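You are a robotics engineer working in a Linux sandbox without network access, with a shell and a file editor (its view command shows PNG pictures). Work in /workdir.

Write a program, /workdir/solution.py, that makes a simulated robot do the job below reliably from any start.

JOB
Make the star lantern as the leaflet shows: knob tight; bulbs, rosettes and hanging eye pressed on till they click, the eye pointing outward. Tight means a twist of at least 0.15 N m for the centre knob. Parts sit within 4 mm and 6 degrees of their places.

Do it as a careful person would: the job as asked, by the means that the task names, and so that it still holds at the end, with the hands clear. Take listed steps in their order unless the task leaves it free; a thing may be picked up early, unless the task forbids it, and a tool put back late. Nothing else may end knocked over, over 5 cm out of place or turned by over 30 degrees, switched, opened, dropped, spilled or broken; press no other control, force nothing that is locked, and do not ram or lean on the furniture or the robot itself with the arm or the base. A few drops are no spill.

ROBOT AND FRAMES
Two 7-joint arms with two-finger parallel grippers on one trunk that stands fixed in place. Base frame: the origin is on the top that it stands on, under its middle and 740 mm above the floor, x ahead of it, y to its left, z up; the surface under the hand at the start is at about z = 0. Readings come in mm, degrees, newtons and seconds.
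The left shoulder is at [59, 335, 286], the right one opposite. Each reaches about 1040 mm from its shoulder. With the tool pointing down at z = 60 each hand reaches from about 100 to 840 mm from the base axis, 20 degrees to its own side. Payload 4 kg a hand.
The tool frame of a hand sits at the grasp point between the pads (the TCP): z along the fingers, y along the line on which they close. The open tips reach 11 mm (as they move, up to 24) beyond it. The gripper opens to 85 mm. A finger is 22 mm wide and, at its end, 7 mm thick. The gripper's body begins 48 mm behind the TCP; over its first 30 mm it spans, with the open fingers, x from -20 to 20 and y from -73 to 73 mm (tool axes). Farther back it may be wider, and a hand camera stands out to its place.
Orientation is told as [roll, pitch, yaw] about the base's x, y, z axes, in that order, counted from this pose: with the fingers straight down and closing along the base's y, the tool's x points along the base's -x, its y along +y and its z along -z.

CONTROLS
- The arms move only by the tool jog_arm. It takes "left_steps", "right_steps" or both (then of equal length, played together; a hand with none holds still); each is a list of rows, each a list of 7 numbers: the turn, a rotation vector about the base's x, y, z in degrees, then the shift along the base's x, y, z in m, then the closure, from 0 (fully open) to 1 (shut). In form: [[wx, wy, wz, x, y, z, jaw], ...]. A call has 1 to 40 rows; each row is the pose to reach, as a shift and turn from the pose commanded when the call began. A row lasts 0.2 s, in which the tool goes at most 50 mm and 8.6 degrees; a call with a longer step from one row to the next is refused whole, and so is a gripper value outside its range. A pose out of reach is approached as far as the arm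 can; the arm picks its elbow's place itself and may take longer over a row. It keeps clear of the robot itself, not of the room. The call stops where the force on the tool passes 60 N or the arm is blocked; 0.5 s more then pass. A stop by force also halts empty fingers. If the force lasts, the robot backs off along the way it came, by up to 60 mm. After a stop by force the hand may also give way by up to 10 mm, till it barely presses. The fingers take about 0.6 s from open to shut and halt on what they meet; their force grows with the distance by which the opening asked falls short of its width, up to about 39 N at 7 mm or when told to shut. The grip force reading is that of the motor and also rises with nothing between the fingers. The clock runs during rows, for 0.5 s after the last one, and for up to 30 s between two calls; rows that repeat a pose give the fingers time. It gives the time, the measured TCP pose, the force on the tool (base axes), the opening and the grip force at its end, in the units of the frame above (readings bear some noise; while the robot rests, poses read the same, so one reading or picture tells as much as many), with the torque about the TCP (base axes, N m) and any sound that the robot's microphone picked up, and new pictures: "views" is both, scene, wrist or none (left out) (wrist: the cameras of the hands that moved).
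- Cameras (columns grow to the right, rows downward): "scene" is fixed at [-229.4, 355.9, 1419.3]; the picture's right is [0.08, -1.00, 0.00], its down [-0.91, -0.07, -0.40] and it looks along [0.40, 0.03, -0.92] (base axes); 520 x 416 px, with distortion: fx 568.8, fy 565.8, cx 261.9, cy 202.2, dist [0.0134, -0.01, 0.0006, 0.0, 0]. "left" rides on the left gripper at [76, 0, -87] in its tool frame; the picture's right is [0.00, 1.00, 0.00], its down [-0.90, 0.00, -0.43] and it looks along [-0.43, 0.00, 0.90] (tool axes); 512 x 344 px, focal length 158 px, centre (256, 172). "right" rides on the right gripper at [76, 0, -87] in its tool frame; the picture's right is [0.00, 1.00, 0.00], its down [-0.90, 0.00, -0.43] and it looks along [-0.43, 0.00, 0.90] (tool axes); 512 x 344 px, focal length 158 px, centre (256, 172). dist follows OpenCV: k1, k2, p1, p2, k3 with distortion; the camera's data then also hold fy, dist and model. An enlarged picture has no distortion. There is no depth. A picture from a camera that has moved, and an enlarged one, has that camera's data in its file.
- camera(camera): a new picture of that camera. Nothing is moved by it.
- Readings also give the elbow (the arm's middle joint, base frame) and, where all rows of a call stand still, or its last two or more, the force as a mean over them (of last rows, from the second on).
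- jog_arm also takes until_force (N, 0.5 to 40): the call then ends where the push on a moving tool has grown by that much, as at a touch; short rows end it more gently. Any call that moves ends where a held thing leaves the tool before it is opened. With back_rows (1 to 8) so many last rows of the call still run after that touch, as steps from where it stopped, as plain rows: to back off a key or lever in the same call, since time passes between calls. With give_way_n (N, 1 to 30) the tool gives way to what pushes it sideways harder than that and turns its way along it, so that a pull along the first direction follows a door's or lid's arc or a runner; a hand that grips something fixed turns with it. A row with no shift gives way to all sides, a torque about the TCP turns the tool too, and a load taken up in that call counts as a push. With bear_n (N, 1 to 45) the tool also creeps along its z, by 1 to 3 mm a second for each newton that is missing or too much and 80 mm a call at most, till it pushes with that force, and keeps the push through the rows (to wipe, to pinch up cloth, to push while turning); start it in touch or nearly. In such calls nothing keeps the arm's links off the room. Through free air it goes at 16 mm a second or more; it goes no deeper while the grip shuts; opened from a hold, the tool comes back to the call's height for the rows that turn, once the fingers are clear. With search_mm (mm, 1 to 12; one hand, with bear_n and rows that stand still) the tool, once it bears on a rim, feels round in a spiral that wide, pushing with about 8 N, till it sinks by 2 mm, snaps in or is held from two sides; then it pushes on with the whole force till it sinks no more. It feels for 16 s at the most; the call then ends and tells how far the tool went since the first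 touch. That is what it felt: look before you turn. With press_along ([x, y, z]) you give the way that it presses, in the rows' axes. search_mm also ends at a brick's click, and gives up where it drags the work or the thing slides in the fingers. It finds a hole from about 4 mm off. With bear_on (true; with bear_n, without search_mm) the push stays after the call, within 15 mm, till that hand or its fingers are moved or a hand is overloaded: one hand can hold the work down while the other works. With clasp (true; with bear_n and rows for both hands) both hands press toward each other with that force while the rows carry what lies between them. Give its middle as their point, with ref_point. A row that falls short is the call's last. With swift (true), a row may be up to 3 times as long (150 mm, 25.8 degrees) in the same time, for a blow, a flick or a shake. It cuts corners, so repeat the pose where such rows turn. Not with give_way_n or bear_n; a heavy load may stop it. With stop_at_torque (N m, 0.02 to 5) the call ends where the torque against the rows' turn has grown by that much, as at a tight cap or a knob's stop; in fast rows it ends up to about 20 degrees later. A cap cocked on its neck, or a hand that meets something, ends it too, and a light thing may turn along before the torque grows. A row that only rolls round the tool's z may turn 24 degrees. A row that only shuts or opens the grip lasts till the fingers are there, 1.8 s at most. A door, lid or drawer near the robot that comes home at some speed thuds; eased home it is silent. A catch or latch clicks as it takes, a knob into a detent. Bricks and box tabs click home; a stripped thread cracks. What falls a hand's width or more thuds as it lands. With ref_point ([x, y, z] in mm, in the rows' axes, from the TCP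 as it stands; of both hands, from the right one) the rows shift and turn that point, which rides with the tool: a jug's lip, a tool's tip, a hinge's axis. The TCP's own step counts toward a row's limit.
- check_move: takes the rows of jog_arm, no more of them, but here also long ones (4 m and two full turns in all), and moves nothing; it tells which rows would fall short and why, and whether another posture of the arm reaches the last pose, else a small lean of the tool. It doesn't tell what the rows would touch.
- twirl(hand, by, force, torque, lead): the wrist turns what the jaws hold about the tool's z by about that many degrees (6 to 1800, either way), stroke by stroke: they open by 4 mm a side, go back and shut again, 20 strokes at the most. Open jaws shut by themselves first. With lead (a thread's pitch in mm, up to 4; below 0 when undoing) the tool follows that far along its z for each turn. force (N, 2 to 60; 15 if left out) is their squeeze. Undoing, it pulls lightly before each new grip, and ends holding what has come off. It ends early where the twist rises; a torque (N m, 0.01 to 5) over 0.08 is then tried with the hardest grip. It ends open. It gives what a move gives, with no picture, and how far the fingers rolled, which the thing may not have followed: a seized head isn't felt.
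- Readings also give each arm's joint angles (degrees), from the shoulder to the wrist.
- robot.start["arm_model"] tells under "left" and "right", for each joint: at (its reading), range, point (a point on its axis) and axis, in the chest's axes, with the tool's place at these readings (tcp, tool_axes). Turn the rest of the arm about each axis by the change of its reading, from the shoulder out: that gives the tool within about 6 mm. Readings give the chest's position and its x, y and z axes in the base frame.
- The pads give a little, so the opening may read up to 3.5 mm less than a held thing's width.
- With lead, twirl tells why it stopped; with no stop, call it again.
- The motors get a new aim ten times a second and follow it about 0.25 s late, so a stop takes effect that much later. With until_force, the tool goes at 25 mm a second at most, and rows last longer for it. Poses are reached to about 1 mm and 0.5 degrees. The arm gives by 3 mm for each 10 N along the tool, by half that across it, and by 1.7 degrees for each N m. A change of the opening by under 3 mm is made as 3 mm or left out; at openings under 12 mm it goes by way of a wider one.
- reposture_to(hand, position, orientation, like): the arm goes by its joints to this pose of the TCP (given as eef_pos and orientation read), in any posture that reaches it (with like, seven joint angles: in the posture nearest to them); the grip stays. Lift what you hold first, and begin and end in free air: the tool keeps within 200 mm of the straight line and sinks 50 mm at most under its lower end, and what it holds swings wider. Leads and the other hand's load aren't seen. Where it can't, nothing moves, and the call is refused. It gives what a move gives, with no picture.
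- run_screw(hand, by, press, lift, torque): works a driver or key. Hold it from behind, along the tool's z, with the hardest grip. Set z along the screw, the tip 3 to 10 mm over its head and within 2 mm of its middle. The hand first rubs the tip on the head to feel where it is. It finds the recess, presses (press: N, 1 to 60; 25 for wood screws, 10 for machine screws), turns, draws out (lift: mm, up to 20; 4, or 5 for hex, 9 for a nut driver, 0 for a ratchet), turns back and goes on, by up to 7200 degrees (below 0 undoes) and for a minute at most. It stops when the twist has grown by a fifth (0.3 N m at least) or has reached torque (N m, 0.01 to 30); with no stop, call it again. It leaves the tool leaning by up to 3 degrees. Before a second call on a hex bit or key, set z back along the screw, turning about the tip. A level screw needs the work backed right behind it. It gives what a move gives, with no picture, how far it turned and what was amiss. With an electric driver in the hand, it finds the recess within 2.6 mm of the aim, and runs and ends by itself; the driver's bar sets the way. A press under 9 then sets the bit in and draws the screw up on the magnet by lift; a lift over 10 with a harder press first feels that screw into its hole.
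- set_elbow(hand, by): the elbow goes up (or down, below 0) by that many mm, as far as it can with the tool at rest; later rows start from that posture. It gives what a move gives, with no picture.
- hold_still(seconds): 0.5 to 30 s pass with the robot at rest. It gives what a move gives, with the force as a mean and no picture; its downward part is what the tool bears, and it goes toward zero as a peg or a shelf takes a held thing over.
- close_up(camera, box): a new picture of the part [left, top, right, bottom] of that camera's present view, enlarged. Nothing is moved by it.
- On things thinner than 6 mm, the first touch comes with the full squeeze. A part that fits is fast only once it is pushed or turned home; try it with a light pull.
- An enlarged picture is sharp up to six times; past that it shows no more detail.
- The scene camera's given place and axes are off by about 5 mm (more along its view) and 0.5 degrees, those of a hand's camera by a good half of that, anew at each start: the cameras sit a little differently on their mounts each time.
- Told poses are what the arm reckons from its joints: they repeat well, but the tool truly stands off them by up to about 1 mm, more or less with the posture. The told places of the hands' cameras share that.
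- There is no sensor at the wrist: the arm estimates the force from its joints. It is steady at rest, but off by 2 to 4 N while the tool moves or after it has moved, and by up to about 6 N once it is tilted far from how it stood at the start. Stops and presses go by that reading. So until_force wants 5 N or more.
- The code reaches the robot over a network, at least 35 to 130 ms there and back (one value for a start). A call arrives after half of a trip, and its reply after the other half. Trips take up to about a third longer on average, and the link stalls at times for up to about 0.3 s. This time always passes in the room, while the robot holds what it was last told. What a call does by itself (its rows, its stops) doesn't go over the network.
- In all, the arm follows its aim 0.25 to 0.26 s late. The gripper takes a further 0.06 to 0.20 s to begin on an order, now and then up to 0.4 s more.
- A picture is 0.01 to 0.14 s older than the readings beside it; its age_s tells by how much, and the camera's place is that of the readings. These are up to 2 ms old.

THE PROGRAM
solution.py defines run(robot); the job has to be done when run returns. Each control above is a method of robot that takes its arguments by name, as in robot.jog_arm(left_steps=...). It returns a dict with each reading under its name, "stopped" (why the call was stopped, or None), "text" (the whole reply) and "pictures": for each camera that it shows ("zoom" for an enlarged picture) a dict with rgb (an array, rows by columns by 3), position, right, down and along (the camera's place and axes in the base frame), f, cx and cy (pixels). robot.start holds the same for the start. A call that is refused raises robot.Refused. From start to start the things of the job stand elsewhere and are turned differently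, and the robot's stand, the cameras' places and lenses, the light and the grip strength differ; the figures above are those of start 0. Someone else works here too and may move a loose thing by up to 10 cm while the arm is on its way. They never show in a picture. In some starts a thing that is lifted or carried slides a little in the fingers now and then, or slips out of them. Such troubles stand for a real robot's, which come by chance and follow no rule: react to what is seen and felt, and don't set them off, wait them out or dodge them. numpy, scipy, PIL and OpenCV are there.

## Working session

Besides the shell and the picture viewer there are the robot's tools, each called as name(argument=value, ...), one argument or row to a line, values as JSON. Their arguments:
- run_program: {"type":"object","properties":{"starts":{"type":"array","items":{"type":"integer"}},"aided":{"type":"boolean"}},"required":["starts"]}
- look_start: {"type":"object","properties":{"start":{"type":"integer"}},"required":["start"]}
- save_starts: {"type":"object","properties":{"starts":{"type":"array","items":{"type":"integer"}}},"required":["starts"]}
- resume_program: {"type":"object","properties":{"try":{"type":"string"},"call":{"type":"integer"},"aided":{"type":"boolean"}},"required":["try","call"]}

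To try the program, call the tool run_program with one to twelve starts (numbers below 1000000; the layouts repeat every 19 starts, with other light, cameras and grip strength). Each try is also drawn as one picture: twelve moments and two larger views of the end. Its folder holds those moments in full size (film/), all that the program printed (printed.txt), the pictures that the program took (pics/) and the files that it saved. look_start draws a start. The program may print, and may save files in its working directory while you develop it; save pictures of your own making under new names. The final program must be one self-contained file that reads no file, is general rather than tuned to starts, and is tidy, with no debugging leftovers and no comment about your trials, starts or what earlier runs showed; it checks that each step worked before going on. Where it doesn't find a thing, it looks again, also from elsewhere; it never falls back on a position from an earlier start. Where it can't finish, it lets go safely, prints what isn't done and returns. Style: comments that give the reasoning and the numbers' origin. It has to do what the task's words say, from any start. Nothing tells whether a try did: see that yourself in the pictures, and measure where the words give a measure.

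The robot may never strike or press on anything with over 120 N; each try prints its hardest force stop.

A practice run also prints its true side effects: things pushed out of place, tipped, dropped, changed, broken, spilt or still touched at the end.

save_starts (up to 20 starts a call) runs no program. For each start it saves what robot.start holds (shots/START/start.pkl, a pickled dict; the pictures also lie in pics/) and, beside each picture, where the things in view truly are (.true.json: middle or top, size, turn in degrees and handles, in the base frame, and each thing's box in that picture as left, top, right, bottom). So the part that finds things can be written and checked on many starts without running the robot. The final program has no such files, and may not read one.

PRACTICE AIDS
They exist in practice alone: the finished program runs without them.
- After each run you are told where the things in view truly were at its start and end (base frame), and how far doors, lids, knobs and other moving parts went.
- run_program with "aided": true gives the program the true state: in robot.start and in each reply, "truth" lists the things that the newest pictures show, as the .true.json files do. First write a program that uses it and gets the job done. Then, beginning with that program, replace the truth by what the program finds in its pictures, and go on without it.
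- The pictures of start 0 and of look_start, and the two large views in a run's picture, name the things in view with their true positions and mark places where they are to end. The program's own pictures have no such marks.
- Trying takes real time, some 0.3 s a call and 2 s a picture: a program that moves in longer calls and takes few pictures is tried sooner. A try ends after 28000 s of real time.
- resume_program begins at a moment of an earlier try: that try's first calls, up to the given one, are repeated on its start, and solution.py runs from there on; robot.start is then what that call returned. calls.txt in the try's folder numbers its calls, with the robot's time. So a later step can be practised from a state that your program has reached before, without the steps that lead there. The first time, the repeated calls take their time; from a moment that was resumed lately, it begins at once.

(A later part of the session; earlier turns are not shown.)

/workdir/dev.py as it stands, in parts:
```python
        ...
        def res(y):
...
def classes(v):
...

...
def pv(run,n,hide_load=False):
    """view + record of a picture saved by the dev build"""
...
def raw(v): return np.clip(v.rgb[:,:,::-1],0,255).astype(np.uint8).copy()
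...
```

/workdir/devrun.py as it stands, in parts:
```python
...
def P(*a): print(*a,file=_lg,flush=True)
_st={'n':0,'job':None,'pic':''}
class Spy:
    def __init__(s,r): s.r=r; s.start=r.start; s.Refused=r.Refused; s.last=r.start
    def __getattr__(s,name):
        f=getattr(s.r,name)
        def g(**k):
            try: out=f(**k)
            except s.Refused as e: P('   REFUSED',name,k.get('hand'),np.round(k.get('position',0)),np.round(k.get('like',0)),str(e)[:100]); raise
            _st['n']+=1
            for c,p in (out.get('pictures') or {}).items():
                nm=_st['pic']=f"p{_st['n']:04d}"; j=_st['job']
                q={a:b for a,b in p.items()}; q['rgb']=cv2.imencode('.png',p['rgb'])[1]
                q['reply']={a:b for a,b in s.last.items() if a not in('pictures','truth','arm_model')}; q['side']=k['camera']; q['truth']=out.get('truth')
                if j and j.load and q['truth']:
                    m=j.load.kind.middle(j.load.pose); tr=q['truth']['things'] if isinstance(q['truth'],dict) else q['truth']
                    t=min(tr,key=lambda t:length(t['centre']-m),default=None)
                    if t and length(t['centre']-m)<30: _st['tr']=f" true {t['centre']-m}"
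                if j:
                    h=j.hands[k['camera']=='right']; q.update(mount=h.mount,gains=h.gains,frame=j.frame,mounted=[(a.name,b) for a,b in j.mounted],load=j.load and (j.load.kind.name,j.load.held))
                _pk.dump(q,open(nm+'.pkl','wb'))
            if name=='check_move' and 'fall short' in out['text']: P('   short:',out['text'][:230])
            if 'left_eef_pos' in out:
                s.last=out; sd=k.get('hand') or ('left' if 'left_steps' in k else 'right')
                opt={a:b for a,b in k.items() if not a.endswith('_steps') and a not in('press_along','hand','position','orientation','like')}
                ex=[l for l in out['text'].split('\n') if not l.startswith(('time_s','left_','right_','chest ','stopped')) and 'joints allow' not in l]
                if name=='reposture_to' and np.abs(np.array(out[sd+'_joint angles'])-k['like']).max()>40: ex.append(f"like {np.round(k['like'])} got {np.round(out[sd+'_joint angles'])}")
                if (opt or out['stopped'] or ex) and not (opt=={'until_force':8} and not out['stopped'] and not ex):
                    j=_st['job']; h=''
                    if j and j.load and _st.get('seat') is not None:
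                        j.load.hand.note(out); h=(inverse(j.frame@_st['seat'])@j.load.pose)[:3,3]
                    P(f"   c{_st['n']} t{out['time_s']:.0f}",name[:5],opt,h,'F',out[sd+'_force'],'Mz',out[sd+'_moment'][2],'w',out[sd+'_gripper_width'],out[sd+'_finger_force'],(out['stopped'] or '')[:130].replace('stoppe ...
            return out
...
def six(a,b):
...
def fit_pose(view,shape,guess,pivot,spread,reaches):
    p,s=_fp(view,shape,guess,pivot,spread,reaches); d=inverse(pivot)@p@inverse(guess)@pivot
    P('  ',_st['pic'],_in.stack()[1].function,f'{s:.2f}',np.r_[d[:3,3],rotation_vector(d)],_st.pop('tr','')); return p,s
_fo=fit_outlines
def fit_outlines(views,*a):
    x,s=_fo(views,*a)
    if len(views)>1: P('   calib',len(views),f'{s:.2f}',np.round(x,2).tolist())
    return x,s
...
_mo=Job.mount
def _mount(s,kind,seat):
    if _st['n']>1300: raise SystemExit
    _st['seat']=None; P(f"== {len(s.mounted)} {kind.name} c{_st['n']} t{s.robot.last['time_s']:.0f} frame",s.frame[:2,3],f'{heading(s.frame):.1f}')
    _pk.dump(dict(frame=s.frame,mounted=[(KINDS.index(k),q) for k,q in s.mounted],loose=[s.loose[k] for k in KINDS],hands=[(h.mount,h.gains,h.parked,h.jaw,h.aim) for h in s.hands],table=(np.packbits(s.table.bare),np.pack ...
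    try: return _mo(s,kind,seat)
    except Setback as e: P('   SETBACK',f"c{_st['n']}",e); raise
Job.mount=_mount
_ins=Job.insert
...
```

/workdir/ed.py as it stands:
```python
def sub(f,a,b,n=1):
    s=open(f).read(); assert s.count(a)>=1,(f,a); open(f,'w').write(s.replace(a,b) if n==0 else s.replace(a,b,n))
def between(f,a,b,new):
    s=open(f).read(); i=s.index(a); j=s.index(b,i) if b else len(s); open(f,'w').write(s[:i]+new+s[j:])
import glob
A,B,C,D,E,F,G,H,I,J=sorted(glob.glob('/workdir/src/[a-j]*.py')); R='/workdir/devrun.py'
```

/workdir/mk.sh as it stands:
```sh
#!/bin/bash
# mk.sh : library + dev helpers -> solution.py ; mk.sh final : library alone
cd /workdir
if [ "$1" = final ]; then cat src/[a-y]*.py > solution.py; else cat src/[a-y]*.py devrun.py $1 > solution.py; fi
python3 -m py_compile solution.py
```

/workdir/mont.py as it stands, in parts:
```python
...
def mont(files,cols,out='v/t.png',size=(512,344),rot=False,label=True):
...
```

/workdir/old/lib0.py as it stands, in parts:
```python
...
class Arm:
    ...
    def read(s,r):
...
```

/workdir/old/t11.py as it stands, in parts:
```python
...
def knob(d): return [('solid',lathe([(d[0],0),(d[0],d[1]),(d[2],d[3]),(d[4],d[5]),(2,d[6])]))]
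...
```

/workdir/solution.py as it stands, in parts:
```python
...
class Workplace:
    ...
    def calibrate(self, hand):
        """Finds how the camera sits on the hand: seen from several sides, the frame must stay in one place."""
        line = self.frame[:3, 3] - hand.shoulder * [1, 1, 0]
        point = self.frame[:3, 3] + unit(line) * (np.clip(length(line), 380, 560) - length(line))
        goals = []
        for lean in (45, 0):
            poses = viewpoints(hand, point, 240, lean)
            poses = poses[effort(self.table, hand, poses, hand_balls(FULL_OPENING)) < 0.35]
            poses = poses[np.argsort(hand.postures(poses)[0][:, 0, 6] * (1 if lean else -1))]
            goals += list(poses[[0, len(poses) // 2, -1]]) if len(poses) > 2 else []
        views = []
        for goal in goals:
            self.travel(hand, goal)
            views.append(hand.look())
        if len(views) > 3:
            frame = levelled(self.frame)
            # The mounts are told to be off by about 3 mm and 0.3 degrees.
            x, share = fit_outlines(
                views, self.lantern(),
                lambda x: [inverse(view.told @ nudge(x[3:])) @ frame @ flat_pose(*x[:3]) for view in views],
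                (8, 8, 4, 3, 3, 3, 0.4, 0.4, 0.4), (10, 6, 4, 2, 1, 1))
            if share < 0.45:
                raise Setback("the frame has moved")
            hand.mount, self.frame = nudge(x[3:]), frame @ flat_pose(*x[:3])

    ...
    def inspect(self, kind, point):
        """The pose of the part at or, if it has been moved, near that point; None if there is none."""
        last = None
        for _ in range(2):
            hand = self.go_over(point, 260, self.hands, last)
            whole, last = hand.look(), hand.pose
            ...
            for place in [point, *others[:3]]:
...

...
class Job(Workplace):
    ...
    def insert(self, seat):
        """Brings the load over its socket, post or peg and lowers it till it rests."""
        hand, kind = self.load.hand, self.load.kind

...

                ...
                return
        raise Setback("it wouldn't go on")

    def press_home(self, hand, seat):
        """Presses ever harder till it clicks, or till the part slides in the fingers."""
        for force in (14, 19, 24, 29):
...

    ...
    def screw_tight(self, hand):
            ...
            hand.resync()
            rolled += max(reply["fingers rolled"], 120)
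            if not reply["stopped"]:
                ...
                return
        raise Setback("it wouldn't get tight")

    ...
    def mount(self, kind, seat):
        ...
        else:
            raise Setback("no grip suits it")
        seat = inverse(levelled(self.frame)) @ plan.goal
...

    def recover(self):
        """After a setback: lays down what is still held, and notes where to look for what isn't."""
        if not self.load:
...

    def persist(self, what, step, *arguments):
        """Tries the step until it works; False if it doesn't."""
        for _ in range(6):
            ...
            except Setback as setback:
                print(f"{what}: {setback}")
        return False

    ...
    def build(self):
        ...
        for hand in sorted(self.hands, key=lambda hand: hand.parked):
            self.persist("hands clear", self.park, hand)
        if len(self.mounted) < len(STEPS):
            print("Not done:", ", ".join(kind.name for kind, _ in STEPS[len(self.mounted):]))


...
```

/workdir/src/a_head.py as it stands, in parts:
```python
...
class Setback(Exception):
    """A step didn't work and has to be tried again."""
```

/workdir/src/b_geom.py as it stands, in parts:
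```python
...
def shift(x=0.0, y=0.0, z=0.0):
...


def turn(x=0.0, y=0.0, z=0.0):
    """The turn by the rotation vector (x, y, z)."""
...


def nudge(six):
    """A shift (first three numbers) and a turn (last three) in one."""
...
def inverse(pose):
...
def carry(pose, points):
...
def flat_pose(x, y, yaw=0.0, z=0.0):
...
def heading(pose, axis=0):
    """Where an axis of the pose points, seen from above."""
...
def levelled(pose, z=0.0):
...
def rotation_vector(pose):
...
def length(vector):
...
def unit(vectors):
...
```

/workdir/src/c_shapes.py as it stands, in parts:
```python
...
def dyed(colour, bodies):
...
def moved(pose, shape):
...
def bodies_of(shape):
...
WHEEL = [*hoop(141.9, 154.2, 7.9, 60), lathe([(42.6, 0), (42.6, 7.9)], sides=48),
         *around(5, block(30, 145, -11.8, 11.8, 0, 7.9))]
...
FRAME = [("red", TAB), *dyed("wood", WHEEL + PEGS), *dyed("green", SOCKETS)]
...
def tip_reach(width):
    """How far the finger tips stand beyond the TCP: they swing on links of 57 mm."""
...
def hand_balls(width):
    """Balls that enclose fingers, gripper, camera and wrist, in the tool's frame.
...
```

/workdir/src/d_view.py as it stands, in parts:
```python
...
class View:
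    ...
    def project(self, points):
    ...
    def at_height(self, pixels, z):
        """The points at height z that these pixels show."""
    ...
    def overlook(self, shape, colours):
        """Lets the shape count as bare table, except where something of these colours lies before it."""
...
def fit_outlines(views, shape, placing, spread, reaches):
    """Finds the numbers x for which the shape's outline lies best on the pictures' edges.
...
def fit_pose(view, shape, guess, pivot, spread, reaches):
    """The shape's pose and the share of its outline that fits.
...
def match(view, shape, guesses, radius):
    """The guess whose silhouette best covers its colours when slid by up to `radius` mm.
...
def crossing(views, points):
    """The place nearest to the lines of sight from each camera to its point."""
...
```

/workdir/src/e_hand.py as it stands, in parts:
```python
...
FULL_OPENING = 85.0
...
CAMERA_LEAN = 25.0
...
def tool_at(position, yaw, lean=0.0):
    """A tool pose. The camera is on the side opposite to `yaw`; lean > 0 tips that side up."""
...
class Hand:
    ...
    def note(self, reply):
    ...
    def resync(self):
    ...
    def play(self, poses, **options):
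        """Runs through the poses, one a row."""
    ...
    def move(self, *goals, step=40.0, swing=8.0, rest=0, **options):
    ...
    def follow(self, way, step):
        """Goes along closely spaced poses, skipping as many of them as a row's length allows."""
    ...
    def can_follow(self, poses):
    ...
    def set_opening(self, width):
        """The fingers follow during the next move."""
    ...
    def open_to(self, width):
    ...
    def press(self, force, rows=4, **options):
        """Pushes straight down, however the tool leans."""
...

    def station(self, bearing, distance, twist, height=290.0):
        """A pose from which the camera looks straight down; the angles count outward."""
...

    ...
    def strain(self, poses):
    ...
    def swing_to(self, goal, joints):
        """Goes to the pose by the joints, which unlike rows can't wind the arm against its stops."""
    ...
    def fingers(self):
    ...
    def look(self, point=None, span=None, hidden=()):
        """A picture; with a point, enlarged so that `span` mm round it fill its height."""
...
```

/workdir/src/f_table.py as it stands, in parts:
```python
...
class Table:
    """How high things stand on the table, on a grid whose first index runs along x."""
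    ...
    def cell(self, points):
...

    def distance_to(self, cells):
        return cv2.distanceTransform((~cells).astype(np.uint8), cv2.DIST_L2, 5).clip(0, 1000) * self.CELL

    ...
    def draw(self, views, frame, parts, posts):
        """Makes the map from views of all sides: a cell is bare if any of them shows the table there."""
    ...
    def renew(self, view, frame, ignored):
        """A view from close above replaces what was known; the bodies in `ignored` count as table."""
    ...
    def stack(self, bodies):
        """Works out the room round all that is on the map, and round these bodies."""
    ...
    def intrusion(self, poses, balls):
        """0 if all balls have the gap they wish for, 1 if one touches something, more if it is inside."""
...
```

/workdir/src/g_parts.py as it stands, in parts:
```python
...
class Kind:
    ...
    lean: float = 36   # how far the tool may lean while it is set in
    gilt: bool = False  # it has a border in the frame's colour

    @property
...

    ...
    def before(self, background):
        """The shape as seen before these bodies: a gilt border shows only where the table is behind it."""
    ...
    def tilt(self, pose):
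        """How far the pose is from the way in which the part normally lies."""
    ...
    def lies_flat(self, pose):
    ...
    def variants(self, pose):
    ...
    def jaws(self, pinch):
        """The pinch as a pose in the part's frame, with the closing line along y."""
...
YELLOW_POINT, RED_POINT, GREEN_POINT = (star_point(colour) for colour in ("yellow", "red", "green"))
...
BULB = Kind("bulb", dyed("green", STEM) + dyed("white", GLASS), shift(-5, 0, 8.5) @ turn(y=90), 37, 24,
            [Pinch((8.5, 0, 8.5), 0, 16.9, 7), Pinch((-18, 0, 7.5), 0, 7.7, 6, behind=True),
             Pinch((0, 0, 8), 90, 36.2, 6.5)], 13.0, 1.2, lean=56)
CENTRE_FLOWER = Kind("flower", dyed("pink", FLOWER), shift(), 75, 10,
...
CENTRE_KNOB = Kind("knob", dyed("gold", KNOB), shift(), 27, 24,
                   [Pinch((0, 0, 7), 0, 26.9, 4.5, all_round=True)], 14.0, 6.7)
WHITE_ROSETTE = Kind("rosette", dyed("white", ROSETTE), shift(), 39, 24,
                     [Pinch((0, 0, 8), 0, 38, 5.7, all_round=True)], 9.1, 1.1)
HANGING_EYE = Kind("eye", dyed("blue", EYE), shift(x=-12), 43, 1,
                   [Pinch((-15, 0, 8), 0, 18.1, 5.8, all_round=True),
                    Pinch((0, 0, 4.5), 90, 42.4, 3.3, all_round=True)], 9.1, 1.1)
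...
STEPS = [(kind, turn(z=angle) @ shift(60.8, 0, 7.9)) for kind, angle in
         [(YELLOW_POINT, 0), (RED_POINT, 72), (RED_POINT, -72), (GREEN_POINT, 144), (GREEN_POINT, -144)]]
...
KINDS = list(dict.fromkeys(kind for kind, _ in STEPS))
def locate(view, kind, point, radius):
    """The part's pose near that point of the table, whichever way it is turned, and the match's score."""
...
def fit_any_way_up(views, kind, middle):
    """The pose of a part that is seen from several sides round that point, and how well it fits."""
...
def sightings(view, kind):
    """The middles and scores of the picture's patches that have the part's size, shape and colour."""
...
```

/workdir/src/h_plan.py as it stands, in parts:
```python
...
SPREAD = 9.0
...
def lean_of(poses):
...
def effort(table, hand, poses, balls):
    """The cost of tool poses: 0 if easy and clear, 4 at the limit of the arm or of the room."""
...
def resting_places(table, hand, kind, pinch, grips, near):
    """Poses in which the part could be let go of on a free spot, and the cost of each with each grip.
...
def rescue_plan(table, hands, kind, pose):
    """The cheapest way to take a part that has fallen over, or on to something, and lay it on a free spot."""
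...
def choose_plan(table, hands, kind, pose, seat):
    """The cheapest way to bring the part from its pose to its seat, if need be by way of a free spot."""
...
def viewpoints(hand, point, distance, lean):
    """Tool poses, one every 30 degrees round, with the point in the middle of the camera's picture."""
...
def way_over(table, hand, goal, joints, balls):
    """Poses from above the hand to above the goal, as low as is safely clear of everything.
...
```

View /workdir/v/t.png

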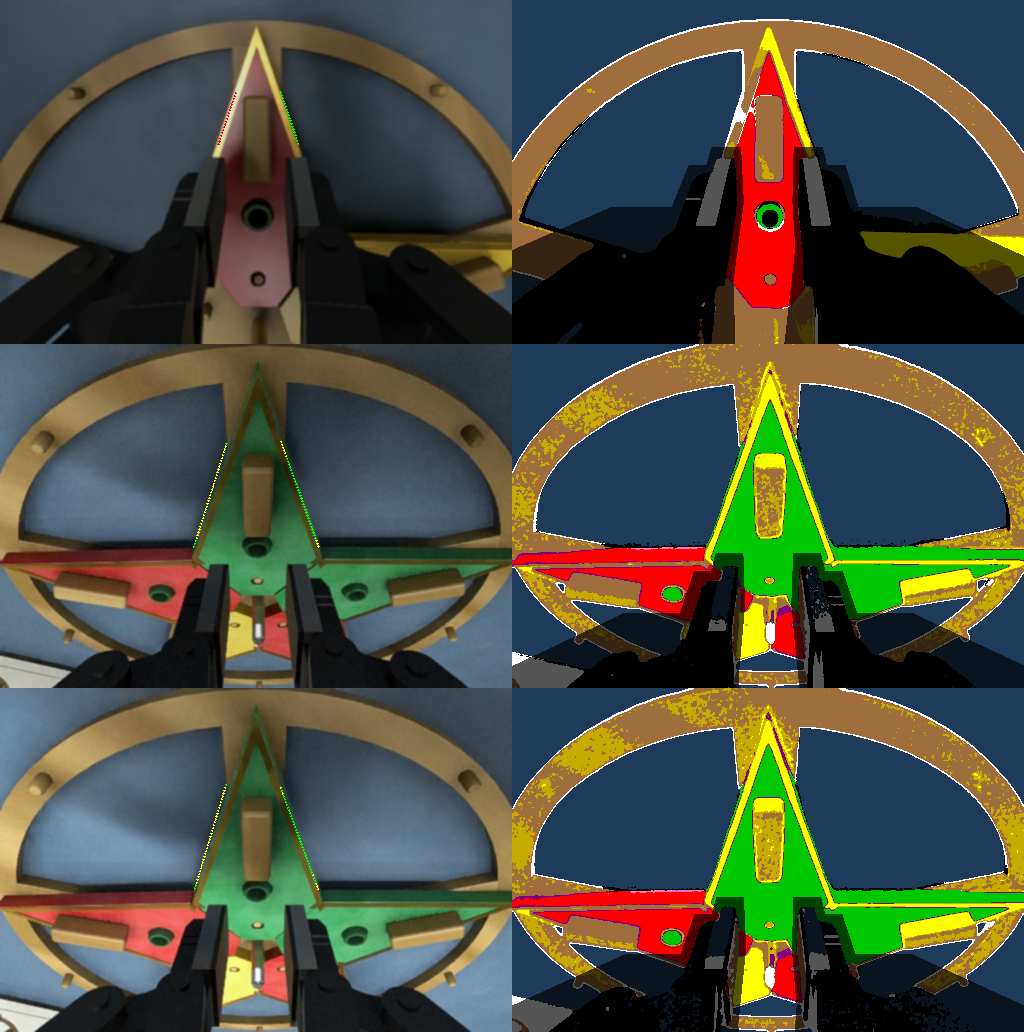

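```bash
cd /workdir; cat > src/i_work.py <<'E'
# ---------------------------------------------------------------------------------------------
# Moving about and keeping track of things
# ---------------------------------------------------------------------------------------------

# Camera stations as bearing, distance and twist from a shoulder. Between them they see round the
# fingers and the robot's posts. The first is out of the other arm's way, and the idle hand waits there.
STATIONS = [(55, 390, 0), (20, 390, 75), (20, 390, -100), (-30, 400, 0)]
CLOSER_STATIONS = [(25, 560, 0), (-10, 520, 60), (-10, 480, -90), (-45, 520, 0), (-45, 360, -90), (30, 330, 90)]
SURVEY_HEIGHT = Table.TALL + 20


@dataclass
class Load:
    hand: Hand
    kind: Kind
    pinch: Pinch
    width: float      # the opening as it read when the fingers had closed
    held: np.ndarray  # the part in the tool's frame

    @property
    def slipped(self):
        return abs(self.hand.width - self.width) > 3

    @property
    def pose(self):
        return self.hand.pose @ self.held

    @property
    def bodies(self):
        return bodies_of(moved(self.pose, self.kind.shape))


class Workplace:
    """The two hands and what is known of the table, the frame and the loose parts."""

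    def __init__(self, robot):
        self.robot = robot
        self.hands = [Hand(robot, "left"), Hand(robot, "right")]
        self.table = Table()
        self.frame = None
        self.mounted = []
        self.loose = {kind: [] for kind in KINDS}
        # The kinds of which a part has been dropped or knocked, and so may lie any way up.
        self.upset = set()
        self.load = None

    def lantern(self):
        """The frame with all that is on it so far."""
        return FRAME + [piece for kind, seat in self.mounted for piece in moved(seat, kind.shape)]

    def lantern_outline(self):
        """The lantern as seen against the table; only the tab keeps its colour."""
        return FRAME[:1] + dyed("solid", bodies_of(self.lantern()[1:]))

    def lantern_bodies(self, seen_from):
        return bodies_of(moved(inverse(seen_from) @ self.frame, self.lantern()))

    def restack(self):
        self.table.stack(bodies_of(moved(levelled(self.frame), self.lantern())))

    def mislay(self, kind, point):
        """Notes that the part in work has been dropped or knocked about there."""
        self.upset.add(kind)
        self.loose[kind][:1] = [np.array([*point[:2], 10])]

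    def check_load(self):
        if self.load and self.load.slipped:
            raise Setback("it slipped in the fingers")

    def check_move(self, reply):
        self.check_load()
        if reply["stopped"]:
            raise Setback("the arm was stopped on its way")

    def swing_along(self, hand, way, joints):
        """Goes by the joints where rows can't; False if that is refused.

        The legs are short and a little higher than the way, because the tool may sag between their ends.
        """
        legs = math.ceil(np.abs(joints - hand.joints).max() / 90 + 0.01)
        for leg, posture in enumerate(np.linspace(hand.joints, joints, legs + 1)[1:], 1):
            try:
                self.check_move(hand.swing_to(shift(z=40) @ way[(len(way) - 1) * leg // legs], posture))
            except self.robot.Refused:
                return False
        return True

    def reach(self, hand, goal, opening=None):
        """Goes up, across and down to the goal; False if the arm can't."""
        balls, step = hand_balls(hand.width), 40
        if self.load and self.load.hand is hand:
            corners = carry(self.load.held, self.load.kind.corners)
            balls, step = np.vstack([balls, [(*corner, 0, 10) for corner in corners[::len(corners) // 30 + 1]]]), 25
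        postures, strains = hand.postures(goal)
        for joints in postures[strains.argsort()[:3]]:
            way = way_over(self.table, hand, goal, joints, balls)
            intrusions = self.table.intrusion(way, balls)
            if intrusions.max() > max(1, intrusions[0] + 0.1):
                continue
            hand.parked = False
            if way[0, 2, 3] > hand.aim[2, 3] + 2:
                self.check_move(hand.move(way[0], step=30))
            # The arm has to be able to go on down from the goal, too.
            if hand.can_follow([*way[::len(way) // 30 + 1], way[-1], goal, shift(z=-30) @ goal]):
                self.check_move(hand.follow(way, step))
            elif not self.swing_along(hand, way, joints):
                continue
            if opening:
                hand.set_opening(opening)
            self.check_move(hand.move(goal, step=25, rest=1))
            if length(hand.pose[:3, 3] - goal[:3, 3]) < 4:
                return True
        return False

    def bring(self, hand, goal, opening):
        """Where the arm can't get to the goal as it stands, it may from the easy pose in front of it."""
        hand.shunned.append(goal)
        if not (self.reach(hand, goal, opening)
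                or self.reach(hand, hand.station(0, 350, 0, 160)) and self.reach(hand, goal, opening)):
            raise Setback("the arm couldn't reach")
        hand.shunned.pop()

    def park(self, hand):
        if not hand.parked:
            self.bring(hand, hand.station(*STATIONS[0], SURVEY_HEIGHT), FULL_OPENING)
            hand.parked = True

    def travel(self, hand, goal, opening=None):
        """Brings the hand to the goal, and the other out of its way."""
        for other in self.hands:
            if other is not hand:
                self.park(other)
        self.bring(hand, goal, opening)

    def go_over(self, point, distance, hands, earlier=()):
        """Brings a camera over the point, from another side than in the earlier views. Gives its hand."""
        choices = []
        for hand, lean in itertools.product(hands, (CAMERA_LEAN, 5, 45, -10, 60)):
            poses = viewpoints(hand, point, distance, lean)
            cost = effort(self.table, hand, poses, hand_balls(FULL_OPENING))
            # The hand that can reach down there is likely to be the one that takes the part.
            cost += abs(lean - CAMERA_LEAN) / 50 + 0.5 * hand.parked
            cost += 0.7 * min(hand.strain(viewpoints(hand, point, 130, 0)).min(), 1)
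            for view in earlier:
                between = np.degrees(np.arccos(np.clip((poses @ hand.camera)[:, :3, 2] @ view.eye[:3, 2], -1, 1)))
                cost += 4 * np.maximum(1 - between / 50, 0)
            choices.append((cost.min(), hand, poses[cost.argmin()]))
        _, hand, pose = min(choices, key=lambda choice: choice[0])
        self.travel(hand, pose, None if self.load else FULL_OPENING)
        return hand

    def look_from(self, stations, height):
        """Views from those of the stations that have room for the hand."""
        views = []
        for hand in sorted(self.hands, key=lambda hand: hand.parked):
            for station in stations:
                goal = hand.station(*station, height)
                if effort(self.table, hand, goal, hand_balls(FULL_OPENING)) < 2:
                    self.travel(hand, goal, FULL_OPENING)
                    views.append(hand.look())
        return views

    def single_out(self, kind, view):
        """Makes such parts stand out in the view even where they lie on or beside the lantern."""
        view.overlook(moved(self.frame, self.lantern()), dict(kind.shape))
        return view

    def first_survey(self):
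        """Maps the table from above all that may stand on it."""
        for hand in self.hands:
            hand.move(at_height(hand.aim, SURVEY_HEIGHT))
        views = self.look_from(STATIONS, SURVEY_HEIGHT)
        self.frame, score = max((match(view, dyed("wood", WHEEL), [flat_pose(*view.eye[:2, 3], yaw)
                                                                   for yaw in range(0, 72, 9)], 500)
                                 for view in views), key=lambda found: found[1])
        if score < 0.35:
            raise Setback("the frame isn't in sight")
        parts = [(point, kind.size) for kind in KINDS for point in self.note_sightings(kind, views)]
        self.table.draw(views, self.frame, parts, [np.zeros(3), *(hand.shoulder for hand in self.hands)])
        self.restack()

    def note_sightings(self, kind, views):
        """Lists the likeliest places of such parts, three more than there are. Gives those without the three."""
        places = []
        for point, _ in sorted((seen for view in views for seen in sightings(view, kind)), key=lambda seen: -seen[1]):
            if self.table.is_open(point) and all(length(point - other) > kind.size / 2 for other in places):
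                places.append(point)
        missing = sum(own is kind for own, _ in STEPS[len(self.mounted):])
        self.loose[kind] = places[:missing + 3]
        return places[:missing]

    def fit_frame(self, view):
        """Measures the frame; False if it isn't where it was.

        Its height and tilt are fitted too: that takes up the arm's own errors in this posture.
        The rim fits however the frame is turned, so a poor fit is tried again from other headings.
        """
        best, best_share = self.frame, 0.6
        for yaw in (0, 3, -3, 6, -6, 9, -9):
            guess = levelled(self.frame) @ turn(z=yaw)
            pose, share = fit_pose(view, self.lantern_outline(), guess, guess, (8, 8, 1.5, 0.4, 0.4, 4),
                                   (10, 5, 2.5, 1.2, 1))
            if share > best_share + 0.02:
                best, best_share = pose, share
            if best_share > 0.92:
                break
        self.frame = best
        return best_share > 0.6

    def look_past_load(self, hand):
        return hand.look(hidden=self.load.bodies if self.load else ())

    def find_frame(self, hands, headings=range(-36, 37, 6)):
        """Seeks the frame from above, within reach of someone's push from where it last was. Gives the view."""
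        views, last = [], self.frame
        for _ in range(3):
            views.append(self.look_past_load(self.go_over(last[:3, 3], 330, hands, views)))
            guesses = [levelled(last) @ turn(z=yaw) for yaw in headings]
            self.frame, _ = match(views[-1], self.lantern_outline(), guesses, 140)
            if self.fit_frame(views[-1]):
                self.table.renew(views[-1], self.frame, self.lantern_bodies(np.eye(4)))
                self.restack()
                return views[-1]
        self.frame = last
        raise Setback("the frame isn't in sight")

    def calibrate(self, hand):
        """Finds how the camera sits on the hand: seen from several sides, the frame must stay in one place."""
        line = self.frame[:3, 3] - hand.shoulder * [1, 1, 0]
        point = self.frame[:3, 3] + unit(line) * (np.clip(length(line), 380, 480) - length(line))
        views = []
        for lean in (45, 0):
            poses = viewpoints(hand, point, 240, lean)
            costs = effort(self.table, hand, poses, hand_balls(FULL_OPENING))
            poses = poses[costs <= max(0.35, np.sort(costs)[4])]
            poses = poses[np.argsort(hand.postures(poses)[0][:, 0, 6] * (1 if lean else -1))]
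            for goal in poses[[0, len(poses) // 2, -1]]:
                self.travel(hand, goal)
                views.append(hand.look())
        frame = levelled(self.frame)
        # The mounts are told to be off by about 3 mm and 0.3 degrees.
        x, share = fit_outlines(
            views, self.lantern_outline(),
            lambda x: [inverse(view.told @ nudge(x[3:])) @ frame @ flat_pose(*x[:3]) for view in views],
            (8, 8, 4, 3, 3, 3, 0.4, 0.4, 0.4), (10, 6, 4, 2, 1, 1))
        if share < 0.7:
            raise Setback("the frame has moved")
        hand.mount, self.frame = nudge(x[3:]), frame @ flat_pose(*x[:3])

    def measure_lying(self, view, kind, guess):
        """The exact pose of a part that lies close to the guess, or None."""
        pivot = shift(*kind.middle(guess))
        pose, share = fit_pose(view, kind.solid, guess, pivot, (6, 6, 0.01, 0.01, 0.01, 10), (7, 4, 2, 1.5))
        return pose if share > 0.5 else None

    def measure_fallen(self, view, kind, middle):
        """The pose of a part that may lie any way up and on anything, from this view and two more; or None."""
        views, middles = [view], [middle]
        for _ in range(2):
            hand = self.go_over(middle, 220, self.hands, views)
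            views.append(self.single_out(kind, hand.look(middle, kind.size + 70)))
            middles.append(kind.middle(locate(views[-1], kind, views[-1].at_height(views[-1].project(middle), 10), 30)[0]))
            middle = crossing(views, np.array(middles))
        pose, share = fit_any_way_up(views, kind, middle)
        return pose if share > 0.5 else None

    def identify(self, view, kind, place):
        """The pose of the part that this close view shows at that place, or None."""
        guess, score = locate(view, kind, place, 20)
        pose = self.measure_lying(view, kind, guess) if score > 0.55 else None
        if kind in self.upset and score > 0.3:
            fallen = self.measure_fallen(view, kind, kind.middle(guess))
            if fallen is not None and (pose is None or not kind.lies_flat(fallen)):
                return fallen
        return pose

    def inspect(self, kind, point):
        """The pose of the part at or, if it has been moved or has rolled, near that point; or None."""
        views, around_it = [], 300 if kind in self.upset else 150
        for _ in range(2):
            hand = self.go_over(point, 260, self.hands, views)
            views.append(self.single_out(kind, hand.look()))
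            others = [place for place, _ in sorted(sightings(views[-1], kind), key=lambda seen: -seen[1])
                      if 15 < length(place - point) < around_it and self.table.is_open(place)
                      and all(length(place - known) > 25 for known in self.loose[kind])]
            for place, view in [(place, hand.look(place, kind.size + 70)) for place in [point, *others[:2]]]:
                pose = self.identify(self.single_out(kind, view), kind, place)
                if pose is not None:
                    ignored = bodies_of(moved(pose, kind.shape)) + self.lantern_bodies(np.eye(4))
                    self.table.renew(views[-1], self.frame, ignored)
                    self.restack()
                    return pose
        return None

    def find(self, kind):
        """The pose of a loose part of that kind: at the places noted, else after a new look all round."""
        for stations, height in (None, None), (STATIONS, SURVEY_HEIGHT), (CLOSER_STATIONS, 170):
            if stations:
                views = [self.find_frame(self.hands), *self.look_from(stations, height)]
                self.note_sightings(kind, [self.single_out(kind, view) for view in views])
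            while self.loose[kind]:
                place = self.loose[kind].pop(0)
                pose = self.inspect(kind, place) if self.table.is_open(place) else None
                if pose is not None:
                    middle = kind.middle(pose)
                    self.loose[kind] = [middle] + [place for place in self.loose[kind] if length(place - middle) > 15]
                    return pose
        self.upset.add(kind)
        raise Setback("it isn't in sight")


E
cat > src/j_job.py <<'E'
# ---------------------------------------------------------------------------------------------
# The job
# ---------------------------------------------------------------------------------------------

class Job(Workplace):
    def __init__(self, robot):
        super().__init__(robot)
        # The seat of the part in work, once that part has been let go of there.
        self.placed = None
        self.knob_turned = 0.0

    def take(self, kind, plan):
        hand, pinch = plan.hand, plan.pinch
        self.travel(hand, shift(z=30) @ plan.start @ plan.grip, pinch.width + SPREAD)
        view = self.single_out(kind, hand.look(kind.middle(plan.start), kind.size + 30))
        pose = self.measure_lying(view, kind, plan.start)
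        if pose is None and kind not in self.upset:
            raise Setback("it has been moved")
        pose = plan.start if pose is None else pose
        goal = pose @ plan.grip
        hand.move(shift(z=22) @ goal, rest=1)
        hand.move(goal, step=5, rest=1, until_force=8)
        down = hand.pose[2, 3] < goal[2, 3] + 2.5
        if down:
            hand.open_to(0)
        # The pads give, so the opening reads up to 3.5 mm less than the part's width. To be laid
        # down again, the part needn't be held just where it was meant to be.
        least, most = (pinch.width - 4.5, pinch.width + 1.5) if plan.direct else (4, pinch.width + SPREAD - 1)
        if not (down and least < hand.width < most):
            hand.open_to(pinch.width + SPREAD)
            hand.shunned.append(goal)
            self.mislay(kind, kind.middle(pose))
            raise Setback("the fingers didn't get hold of it")
        # The fingers push it to their middle.
        held = inverse(hand.pose) @ pose
        self.load = Load(hand, kind, pinch, hand.width, shift(y=-(held @ kind.jaws(pinch))[1, 3]) @ held)
        self.check_move(hand.move(shift(z=35) @ hand.aim, step=12, rest=1))
        self.measure_load(kind.solid)

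    def measure_load(self, shape):
        """Measures how the part sits in the fingers; if it isn't as it was, it is sought further round."""
        hand, kind, pinch = self.load.hand, self.load.kind, self.load.pinch
        view = hand.look(kind.middle(self.load.pose), kind.size + 25)
        pivot = hand.pose @ shift(z=tip_reach(pinch.width) - pinch.depth)
        for spread, reaches, enough in (((2, 1, 0.5, 0.5, 2, 3), (4, 2, 1.2, 1), 0.4),
                                        ((5, 1, 2, 0.5, 10, 3), (9, 6, 4, 2, 1.2, 1), 0.6)):
            pose, share = fit_pose(view, shape, self.load.pose, pivot, spread, reaches)
            if share > enough:
                self.load.held = inverse(hand.pose) @ pose
                return

    def let_go(self):
        hand, pinch, self.load = self.load.hand, self.load.pinch, None
        hand.open_to(pinch.width + SPREAD)
        hand.move(shift(z=35) @ hand.aim, step=12, rest=1)

    def put_down(self, spot):
        hand, kind = self.load.hand, self.load.kind
        goal = spot @ inverse(self.load.held)
        self.travel(hand, shift(z=12) @ goal)
        hand.move(shift(z=-3) @ goal, step=2, until_force=6)
        self.loose[kind][:1] = [kind.middle(spot)]
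        self.let_go()

    def height_over(self, seat):
        return (inverse(self.frame @ seat) @ self.load.pose)[2, 3]

    def insert(self, seat):
        """Brings the load over its socket, post or peg and lowers it till it rests."""
        hand, kind = self.load.hand, self.load.kind

        def tool(height):
            return self.frame @ shift(z=height) @ seat @ inverse(self.load.held)

        for _ in range(3):
            self.travel(hand, tool(kind.mouth + 20))
            if not self.fit_frame(self.look_past_load(hand)):
                self.find_frame([hand])
                continue
            self.measure_load(kind.before(self.lantern_bodies(self.load.pose)))
            self.check_move(hand.move(tool(kind.mouth + 4), step=8, rest=1))
            hand.clicked = False
            hand.move(tool(kind.rest - 3), step=1.5, until_force=6)
            # Feeling round for the hole drags the frame along if the part is already in it.
            for _ in range(2):
                if self.height_over(seat) > kind.rest + 3 and not self.load.slipped:
                    hand.press(7, rows=2, search_mm=4)
            # A part that slips once it has found the hole falls the rest of the way by itself.
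            if self.height_over(seat) < (kind.mouth - 2 if self.load.slipped else kind.rest + 3.5):
                return
            self.check_load()
        raise Setback("it wouldn't go on")

    def press_home(self, seat):
        """Presses ever harder till it clicks, or till the part slides in the fingers."""
        hand = self.load.hand
        for force in (14, 19, 24, 29):
            if not (hand.clicked or self.load.slipped) and self.height_over(seat) > -2.5:
                hand.press(force)

    def place(self, kind, seat):
        """Finds a part and sets it on its seat, by way of free spots if it lies awkwardly."""
        for _ in range(5):
            pose = self.find(kind)
            if kind.lies_flat(pose):
                plan = choose_plan(self.table, self.hands, kind, pose, levelled(self.frame) @ seat)
            else:
                plan = rescue_plan(self.table, self.hands, kind, pose)
            seat = inverse(levelled(self.frame)) @ plan.goal if plan.direct else seat
            self.take(kind, plan)
            if plan.direct:
                self.insert(seat)
                if kind.clicks:
                    self.press_home(seat)
                self.let_go()
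                self.placed = seat
                return
            self.put_down(plan.goal)
        raise Setback("no grip suits it")

    def come_over(self, tools, opening):
        """Brings a hand over the easiest of these tool poses on the frame. Gives the hand and that pose."""
        costs = [effort(self.table, hand, self.frame @ tools, hand_balls(opening)) + lean_of(tools) / 40
                 + 0.3 * hand.parked for hand in self.hands]
        hand, tool = self.hands[np.argmin(np.min(costs, 1))], tools[np.argmin(np.min(costs, 0))]
        self.travel(hand, self.frame @ shift(z=35) @ tool, opening)
        if not self.fit_frame(hand.look()):
            self.find_frame(self.hands)
            raise Setback("the frame has moved")
        hand.move(self.frame @ shift(z=20) @ tool, step=8, rest=1)
        return hand, self.frame @ tool

    def press_on_top(self, kind, seat):
        """Presses with the shut finger tips, for a part that hasn't clicked yet. False if it isn't there."""
        top = [0, 0, kind.corners[:, 2].max()]
        hand, tool = self.come_over(np.array([seat @ tool_at(top, yaw, lean) @ shift(z=-tip_reach(0))
                                              for lean in (0, 20, -20) for yaw in range(0, 360, 30)]), 0.01)
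        hand.clicked = False
        touched = hand.move(shift(z=-5) @ tool, step=1.5, until_force=6)["stopped"]
        there = touched and hand.pose[2, 3] < tool[2, 3] + kind.rest + 3.5
        for force in (20, 28, 36, 44):
            if there and not hand.clicked:
                hand.press(force)
        hand.move(shift(z=35) @ hand.aim, step=12, rest=1)
        if there and not hand.clicked:
            print(f"{kind.name}: pressed on with 44 N, but no click was heard")
        return there

    def is_tight(self, hand, home, opening):
        """Turns the knob on while pressing the frame on the table; True if the twist stops the hand.

        The reading of the twist is good to 0.06 N m, hence 0.22 for the 0.15 that is asked.
        """
        hand.open_to(0)
        hand.press(10, rows=2)
        stopped = hand.move(hand.aim @ turn(z=30), swing=2, bear_n=10, stop_at_torque=0.22)["stopped"]
        hand.open_to(opening)
        hand.move(home, rest=1)
        return bool(stopped) and "torque" in stopped

    def screw_tight(self, kind, seat):
        """Runs the knob down its thread and tightens it. False if it isn't on the post."""
        pinch = kind.pinches[0]
        opening = pinch.width + SPREAD
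        # The finger tips stay 3.5 mm over the flower, and the knob sinks between them as it turns.
        hand, home = self.come_over(kind.variants(seat) @ shift(z=1) @ kind.grips(pinch)[0], opening)
        hand.move(home, step=3, rest=1, until_force=8)
        hand.open_to(0)
        there = abs(hand.width - pinch.width) < 4 and hand.pose[2, 3] < home[2, 3] + 3
        tight = False
        for _ in range(16 if there else 0):
            # Three strokes at a time, with the thread's lead of 1 mm: over more the hand drifts off the knob.
            reply = hand.note(self.robot.twirl(hand=hand.side, by=470, lead=1.0, torque=0.15))
            self.knob_turned += reply["fingers rolled"]
            hand.resync()
            hand.set_opening(opening)
            hand.move(home, rest=1)
            # The thread takes six turns; a twist that comes much sooner is only a snag.
            tight = (reply["stopped"] and any(self.is_tight(hand, home, opening) for _ in range(2))
                     and self.is_tight(hand, home, opening) and self.knob_turned > 4 * 360)
            if tight:
                break
        hand.open_to(opening)
        hand.move(shift(z=35) @ hand.aim, step=12, rest=1)
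        if there:
            # The twist may have turned the frame.
            self.find_frame(self.hands)
            if not tight:
                raise Setback("it wouldn't get tight")
        return there

    def lies_on_seat(self, hand, kind, seat):
        """Whether a part that is only laid on lies as it should, seen by the hand that has let go of it."""
        if not self.fit_frame(hand.look()):
            self.find_frame(self.hands)
            hand = self.go_over((self.frame @ seat)[:3, 3], 150, self.hands)
            self.fit_frame(hand.look())
        due = self.frame @ seat
        view = hand.look(kind.middle(due), kind.size + 25)
        pose, share = fit_pose(view, kind.before(self.lantern_bodies(due)), due, due, (1, 1, 2, 2, 2, 3), (4, 2, 1.2, 1))
        off = inverse(due) @ pose
        return share > 0.4 and length(off[:3, 3]) < 3.5 and length(rotation_vector(off)) < 4.5

    def mount(self, kind, seat):
        if self.placed is None:
            self.place(kind, seat)
        seat, hand = self.placed, min(self.hands, key=lambda hand: hand.parked)
        if kind is CENTRE_KNOB:
            there = self.screw_tight(kind, seat)
        elif kind.clicks:
            there = hand.clicked or self.press_on_top(kind, seat)
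        else:
            there = self.lies_on_seat(hand, kind, seat)
        self.placed = None
        if not there:
            self.mislay(kind, kind.middle(self.frame @ seat))
            raise Setback("it isn't on its seat")
        self.mounted.append((kind, seat))
        del self.loose[kind][:1]
        for hand in self.hands:
            hand.shunned.clear()
        self.restack()

    def recover(self):
        """After a setback: lays down what is still held, and notes where to look for what isn't."""
        if not self.load:
            return
        hand, kind, pinch = self.load.hand, self.load.kind, self.load.pinch
        # Fingers that have lost their load take a moment to shut.
        hand.play([hand.aim] * 3)
        if self.load.slipped:
            self.mislay(kind, kind.middle(self.load.pose))
            self.load.width = hand.width
        if hand.width < 3:
            self.load = None
            return
        grips = inverse(self.load.held)[None]
        spots, costs = resting_places(self.table, hand, kind, pinch, grips, self.load.pose[:3, 3])
        self.put_down(spots[costs.argmin()])

    def persist(self, what, step, *arguments):
        """Tries the step until it works; False if it doesn't."""
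        for _ in range(8):
            try:
                self.recover()
                step(*arguments)
                return True
            except (Setback, self.robot.Refused) as setback:
                print(f"{what}: {setback}")
        return False

    def prepare(self):
        self.first_survey()
        self.find_frame(self.hands, range(0, 360, 6))
        for hand in sorted(self.hands, key=lambda hand: hand.parked):
            self.calibrate(hand)

    def build(self):
        if self.persist("frame", self.prepare):
            for kind, seat in STEPS[len(self.mounted):]:
                if not self.persist(kind.name, self.mount, kind, seat):
                    break
        for hand in sorted(self.hands, key=lambda hand: hand.parked):
            self.persist("hands clear", self.park, hand)
        if len(self.mounted) < len(STEPS):
            print("Not done:", ", ".join(kind.name for kind, _ in STEPS[len(self.mounted):]))


def run(robot):
    Job(robot).build()
E
python3 - <<'E'
from ed import *
sub(F,'''    def distance_to(''','''    def is_open(self, point):
        """What seems to lie within a tall thing is a picture on a leaflet, or a part of the robot."""
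        return self.tall[self.cell(point)] < 30

    def distance_to(''')
sub(E,'def station(self, bearing, distance, twist, height=290.0)','def station(self, bearing, distance, twist, height)')
sub(G,'''    gilt: bool = False  # it has a border in the frame's colour
''','''    clicks: bool = False  # it is a push fit
    gilt: bool = False    # it has a border in the frame's colour
''')
sub(G,'13.0, 1.2, lean=56)','13.0, 1.2, lean=56, clicks=True)')
sub(G,'all_round=True)], 9.1, 1.1)','all_round=True)], 9.1, 1.1, clicks=True)',0)
sub(R,"class Spy:","def print(*a): P('   SAY',f\"c{_st['n']}\",*a)\nclass Spy:")
sub(R,"""    try: return _mo(s,kind,seat)
    except Setback as e: P('   SETBACK',f"c{_st['n']}",e); raise
""","    return _mo(s,kind,seat)\n")
E
./mk.sh; ./p <<'E'
# frame fits: recover from wrong starting headings?
import re
rng=np.random.default_rng(0); res=[]
for run in ['017_start3','017_start7','017_start9','017_start14','017_start0','017_start4']:
    ns=[int(m) for m in re.findall(r'p(\d+) fit_frame',open(f'runs/{run}/log.txt').read())]
    for n in rng.choice(ns[1:],5,replace=False):
        v,p=pv(run,n,True); w=Workplace.__new__(Workplace); w.mounted=p['mounted']; w.load=None
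        w.frame=p['frame']; t=time.time(); ok=w.fit_frame(v); t=time.time()-t; ref=w.frame; row=[]
        for d in (2,-5,8):
            w.frame=levelled(ref)@flat_pose(3,-2,d); ok2=w.fit_frame(v); e=inverse(ref)@w.frame
            row.append((int(ok2),round(heading(e),1),round(length(e[:3,3]),1)))
        bad=any(abs(r[1])>.4 or r[2]>1 or not r[0] for r in row); res.append(bad)
        if bad or not ok: print(run,n,ok,f'{t:.1f}s',f"{heading(inverse(p['frame'])@ref):.1f}",row)
print(len(res),sum(res),t)
E
```

```text
017_start7 657 True 0.5s -0.1 [(1, 0.1, 0.1), (1, -0.8, 0.3), (1, 0.1, 0.1)]
017_start9 723 True 0.1s -0.1 [(1, 0.0, 0.1), (1, 0.0, 0.1), (1, 0.7, 2.9)]
017_start14 876 True 0.5s 0.3 [(1, 0.1, 0.2), (1, 0.1, 0.2), (1, 0.8, 0.2)]
017_start14 886 True 0.5s 0.1 [(1, 0.1, 0.0), (1, -0.5, 0.1), (1, 0.4, 0.2)]
017_start0 412 True 0.1s 0.1 [(1, 0.0, 0.0), (1, -0.5, 0.3), (1, 0.1, 0.0)]
017_start4 238 True 0.1s 0.2 [(1, 0.0, 0.0), (1, -1.9, 0.2), (1, 0.0, 0.0)]
30 6 0.06218576431274414
```

```bash
cd /workdir; python3 - <<'E'
from ed import *
between(I,'        best, best_share = self.frame, 0.6','    def look_past_load','''        def fit(guess):
            guess = levelled(guess)
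            return fit_pose(view, self.lantern_outline(), guess, guess, (8, 8, 1.5, 0.4, 0.4, 4), (10, 5, 2.5, 1.2, 1))

        best, best_share = fit(self.frame)
        for yaw in (3, -3, 6, -6, 9, -9) if best_share < 0.97 else ():
            pose, share = fit(self.frame @ turn(z=yaw))
            if share > best_share + 0.02:
                best, best_share = pose, share
        if abs(heading(inverse(self.frame) @ best)) > 0.7:
            best, best_share = fit(best)
        if best_share > 0.6:
            self.frame = best
        return best_share > 0.6

''')
sub(R,"P('  ',_st['pic'],_in.stack()[1].function,","_in.stack()[1].function=='fit' or P('  ',_st['pic'],_in.stack()[1].function,")
sub(R,"_fo=fit_outlines","""_ff=Workplace.fit_frame
def _fit_frame(s,view):
    a=levelled(s.frame); ok=_ff(s,view); P('  ',_st['pic'],'fit_frame',ok,f"{_st['share']:.2f}",six(a,s.frame),_st.pop('tr','')); return ok
Workplace.fit_frame=_fit_frame
_fa=fit_any_way_up
def fit_any_way_up(views,kind,middle):
    p,s=_fa(views,kind,middle); P('  ',_st['pic'],'ANYWAY',f'{s:.2f}',middle,kind.middle(p),f'tilt {kind.tilt(p):.0f} head {heading(p):.0f} low {carry(p,kind.corners)[:,2].min():.1f}'); return p,s
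_rp=rescue_plan
def rescue_plan(table,hands,kind,pose):
    p=_rp(table,hands,kind,pose); h=p.hand; b=hand_balls(p.pinch.width+SPREAD)
    f=lambda T:f'lean {lean_of(T):.0f} str {h.strain(T):.2f} intr {table.intrusion(T,b):.2f}'
    P(f'   plan {p.cost:.2f}',h.side,f'RESCUE{kind.pinches.index(p.pinch)} {p.goal[:2,3]} tilt {kind.tilt(p.goal):.0f}','|',f(p.start@p.grip),'|',f(p.goal@p.grip)); return p
_re=Workplace.reach
def _reach(s,hand,goal,opening=None):
    t=s.robot.last['time_s']; ok=_re(s,hand,goal,opening); q=hand.postures(goal)[0]; dev=np.abs(q-hand.joints).max(1).min()
    if not ok or dev>45: P('   reach',ok,hand.side,goal[:3,3].round(),f'lean {lean_of(goal):.0f} dev {dev:.0f}',hand.joints.round())
    return ok
Workplace.reach=_reach
_wo=way_over
def way_over(table,hand,goal,joints,balls):
    w=_wo(table,hand,goal,joints,balls); i=table.intrusion(w,balls).max()
    if i>.6 or (_st['job'].load and w[:,2,3].max()>150): P(f"   way c{_st['n']} z {w[:,2,3].max():.0f} intr {i:.2f} str {hand.strain(w).max():.2f}",hand.aim[:3,3].round(),goal[:3,3].round())
    return w
_fo=fit_outlines""")
sub(R,"d=inverse(pivot)@p@inverse(guess)@pivot\n","d=inverse(pivot)@p@inverse(guess)@pivot\n    if _in.stack()[1].function=='fit': _st['share']=max(s,_st.get('share',0) if _st.get('sp')==_st['pic'] else 0); _st['sp']=_st['pic']; return p,s\n")
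sub(R,"_in.stack()[1].function=='fit' or P(","P(")
sub(R,"if len(views)>1: P('   calib'","if len(views)>3: P('   calib'")
sub(R,"if name=='reposture_to' and np","if name=='reposture_to': ex.append('REPOS')\n                if name=='reposture_to' and np")
E
./mk.sh; cat > t7.py <<'E'
from dev import *
import re
rng=np.random.default_rng(0); res=[]
for run in ['017_start3','017_start7','017_start9','017_start14','017_start0','017_start4']:
    ns=[int(m) for m in re.findall(r'p(\d+) fit_frame',open(f'runs/{run}/log.txt').read())]
    for n in rng.choice(ns[1:],5,replace=False):
        v,p=pv(run,n,True); w=Workplace.__new__(Workplace); w.mounted=p['mounted']; w.load=None
        w.frame=p['frame']; t=time.time(); ok=w.fit_frame(v); t=time.time()-t; ref=w.frame; row=[]
        for d in (2,-5,8):
            w.frame=levelled(ref)@flat_pose(3,-2,d); ok2=w.fit_frame(v); e=inverse(ref)@w.frame
            row.append((int(ok2),round(heading(e),1),round(length(e[:3,3]),1)))
        bad=any(abs(r[1])>.4 or r[2]>1 or not r[0] for r in row); res.append(bad)
        if bad or not ok: print(run,n,ok,f'{t:.1f}s',f"{heading(inverse(p['frame'])@ref):.1f}",row)
print(len(res),sum(res),t)
E
python3 t7.py; ./p <<'E'
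# eye colour + fallen parts on saved pictures
for run,n in [('017_start0',701),('017_start4',730)]:
    v,p=pv(run,n); g,s=locate(v,HANGING_EYE,v.at_height(np.array(v.size[::-1])/2,8),20); w=Workplace.__new__(Workplace)
    print(run,s,fit_pose(v,HANGING_EYE.solid,g,shift(*HANGING_EYE.middle(g)),(6,6,.01,.01,.01,10),(7,4,2,1.5))[1])
ims=[]
for run,n,k in [('017_start1',152,RED_POINT),('017_start3',323,BULB),('017_start0',701,HANGING_EYE)]:
    v,p=pv(run,n); w=Workplace.__new__(Workplace); w.mounted=p['mounted']; w.frame=p['frame']
    ims+=[raw(v),classes(v)]; w.single_out(k,v); c=classes(v); c[v.masks['table']]=(90,60,30); ims.append(c)
    print(locate(v,k,v.at_height(np.array(v.size[::-1])/2,8),20)[1])
mont(ims,3,size=(512,344))
E
```

```text
30 0 0.060968637466430664
017_start0 0.8830712131326447 1.0
017_start4 0.9576562441401504 1.0
0.7628036097649437
0.6292829520006147
0.8830712131326447
```

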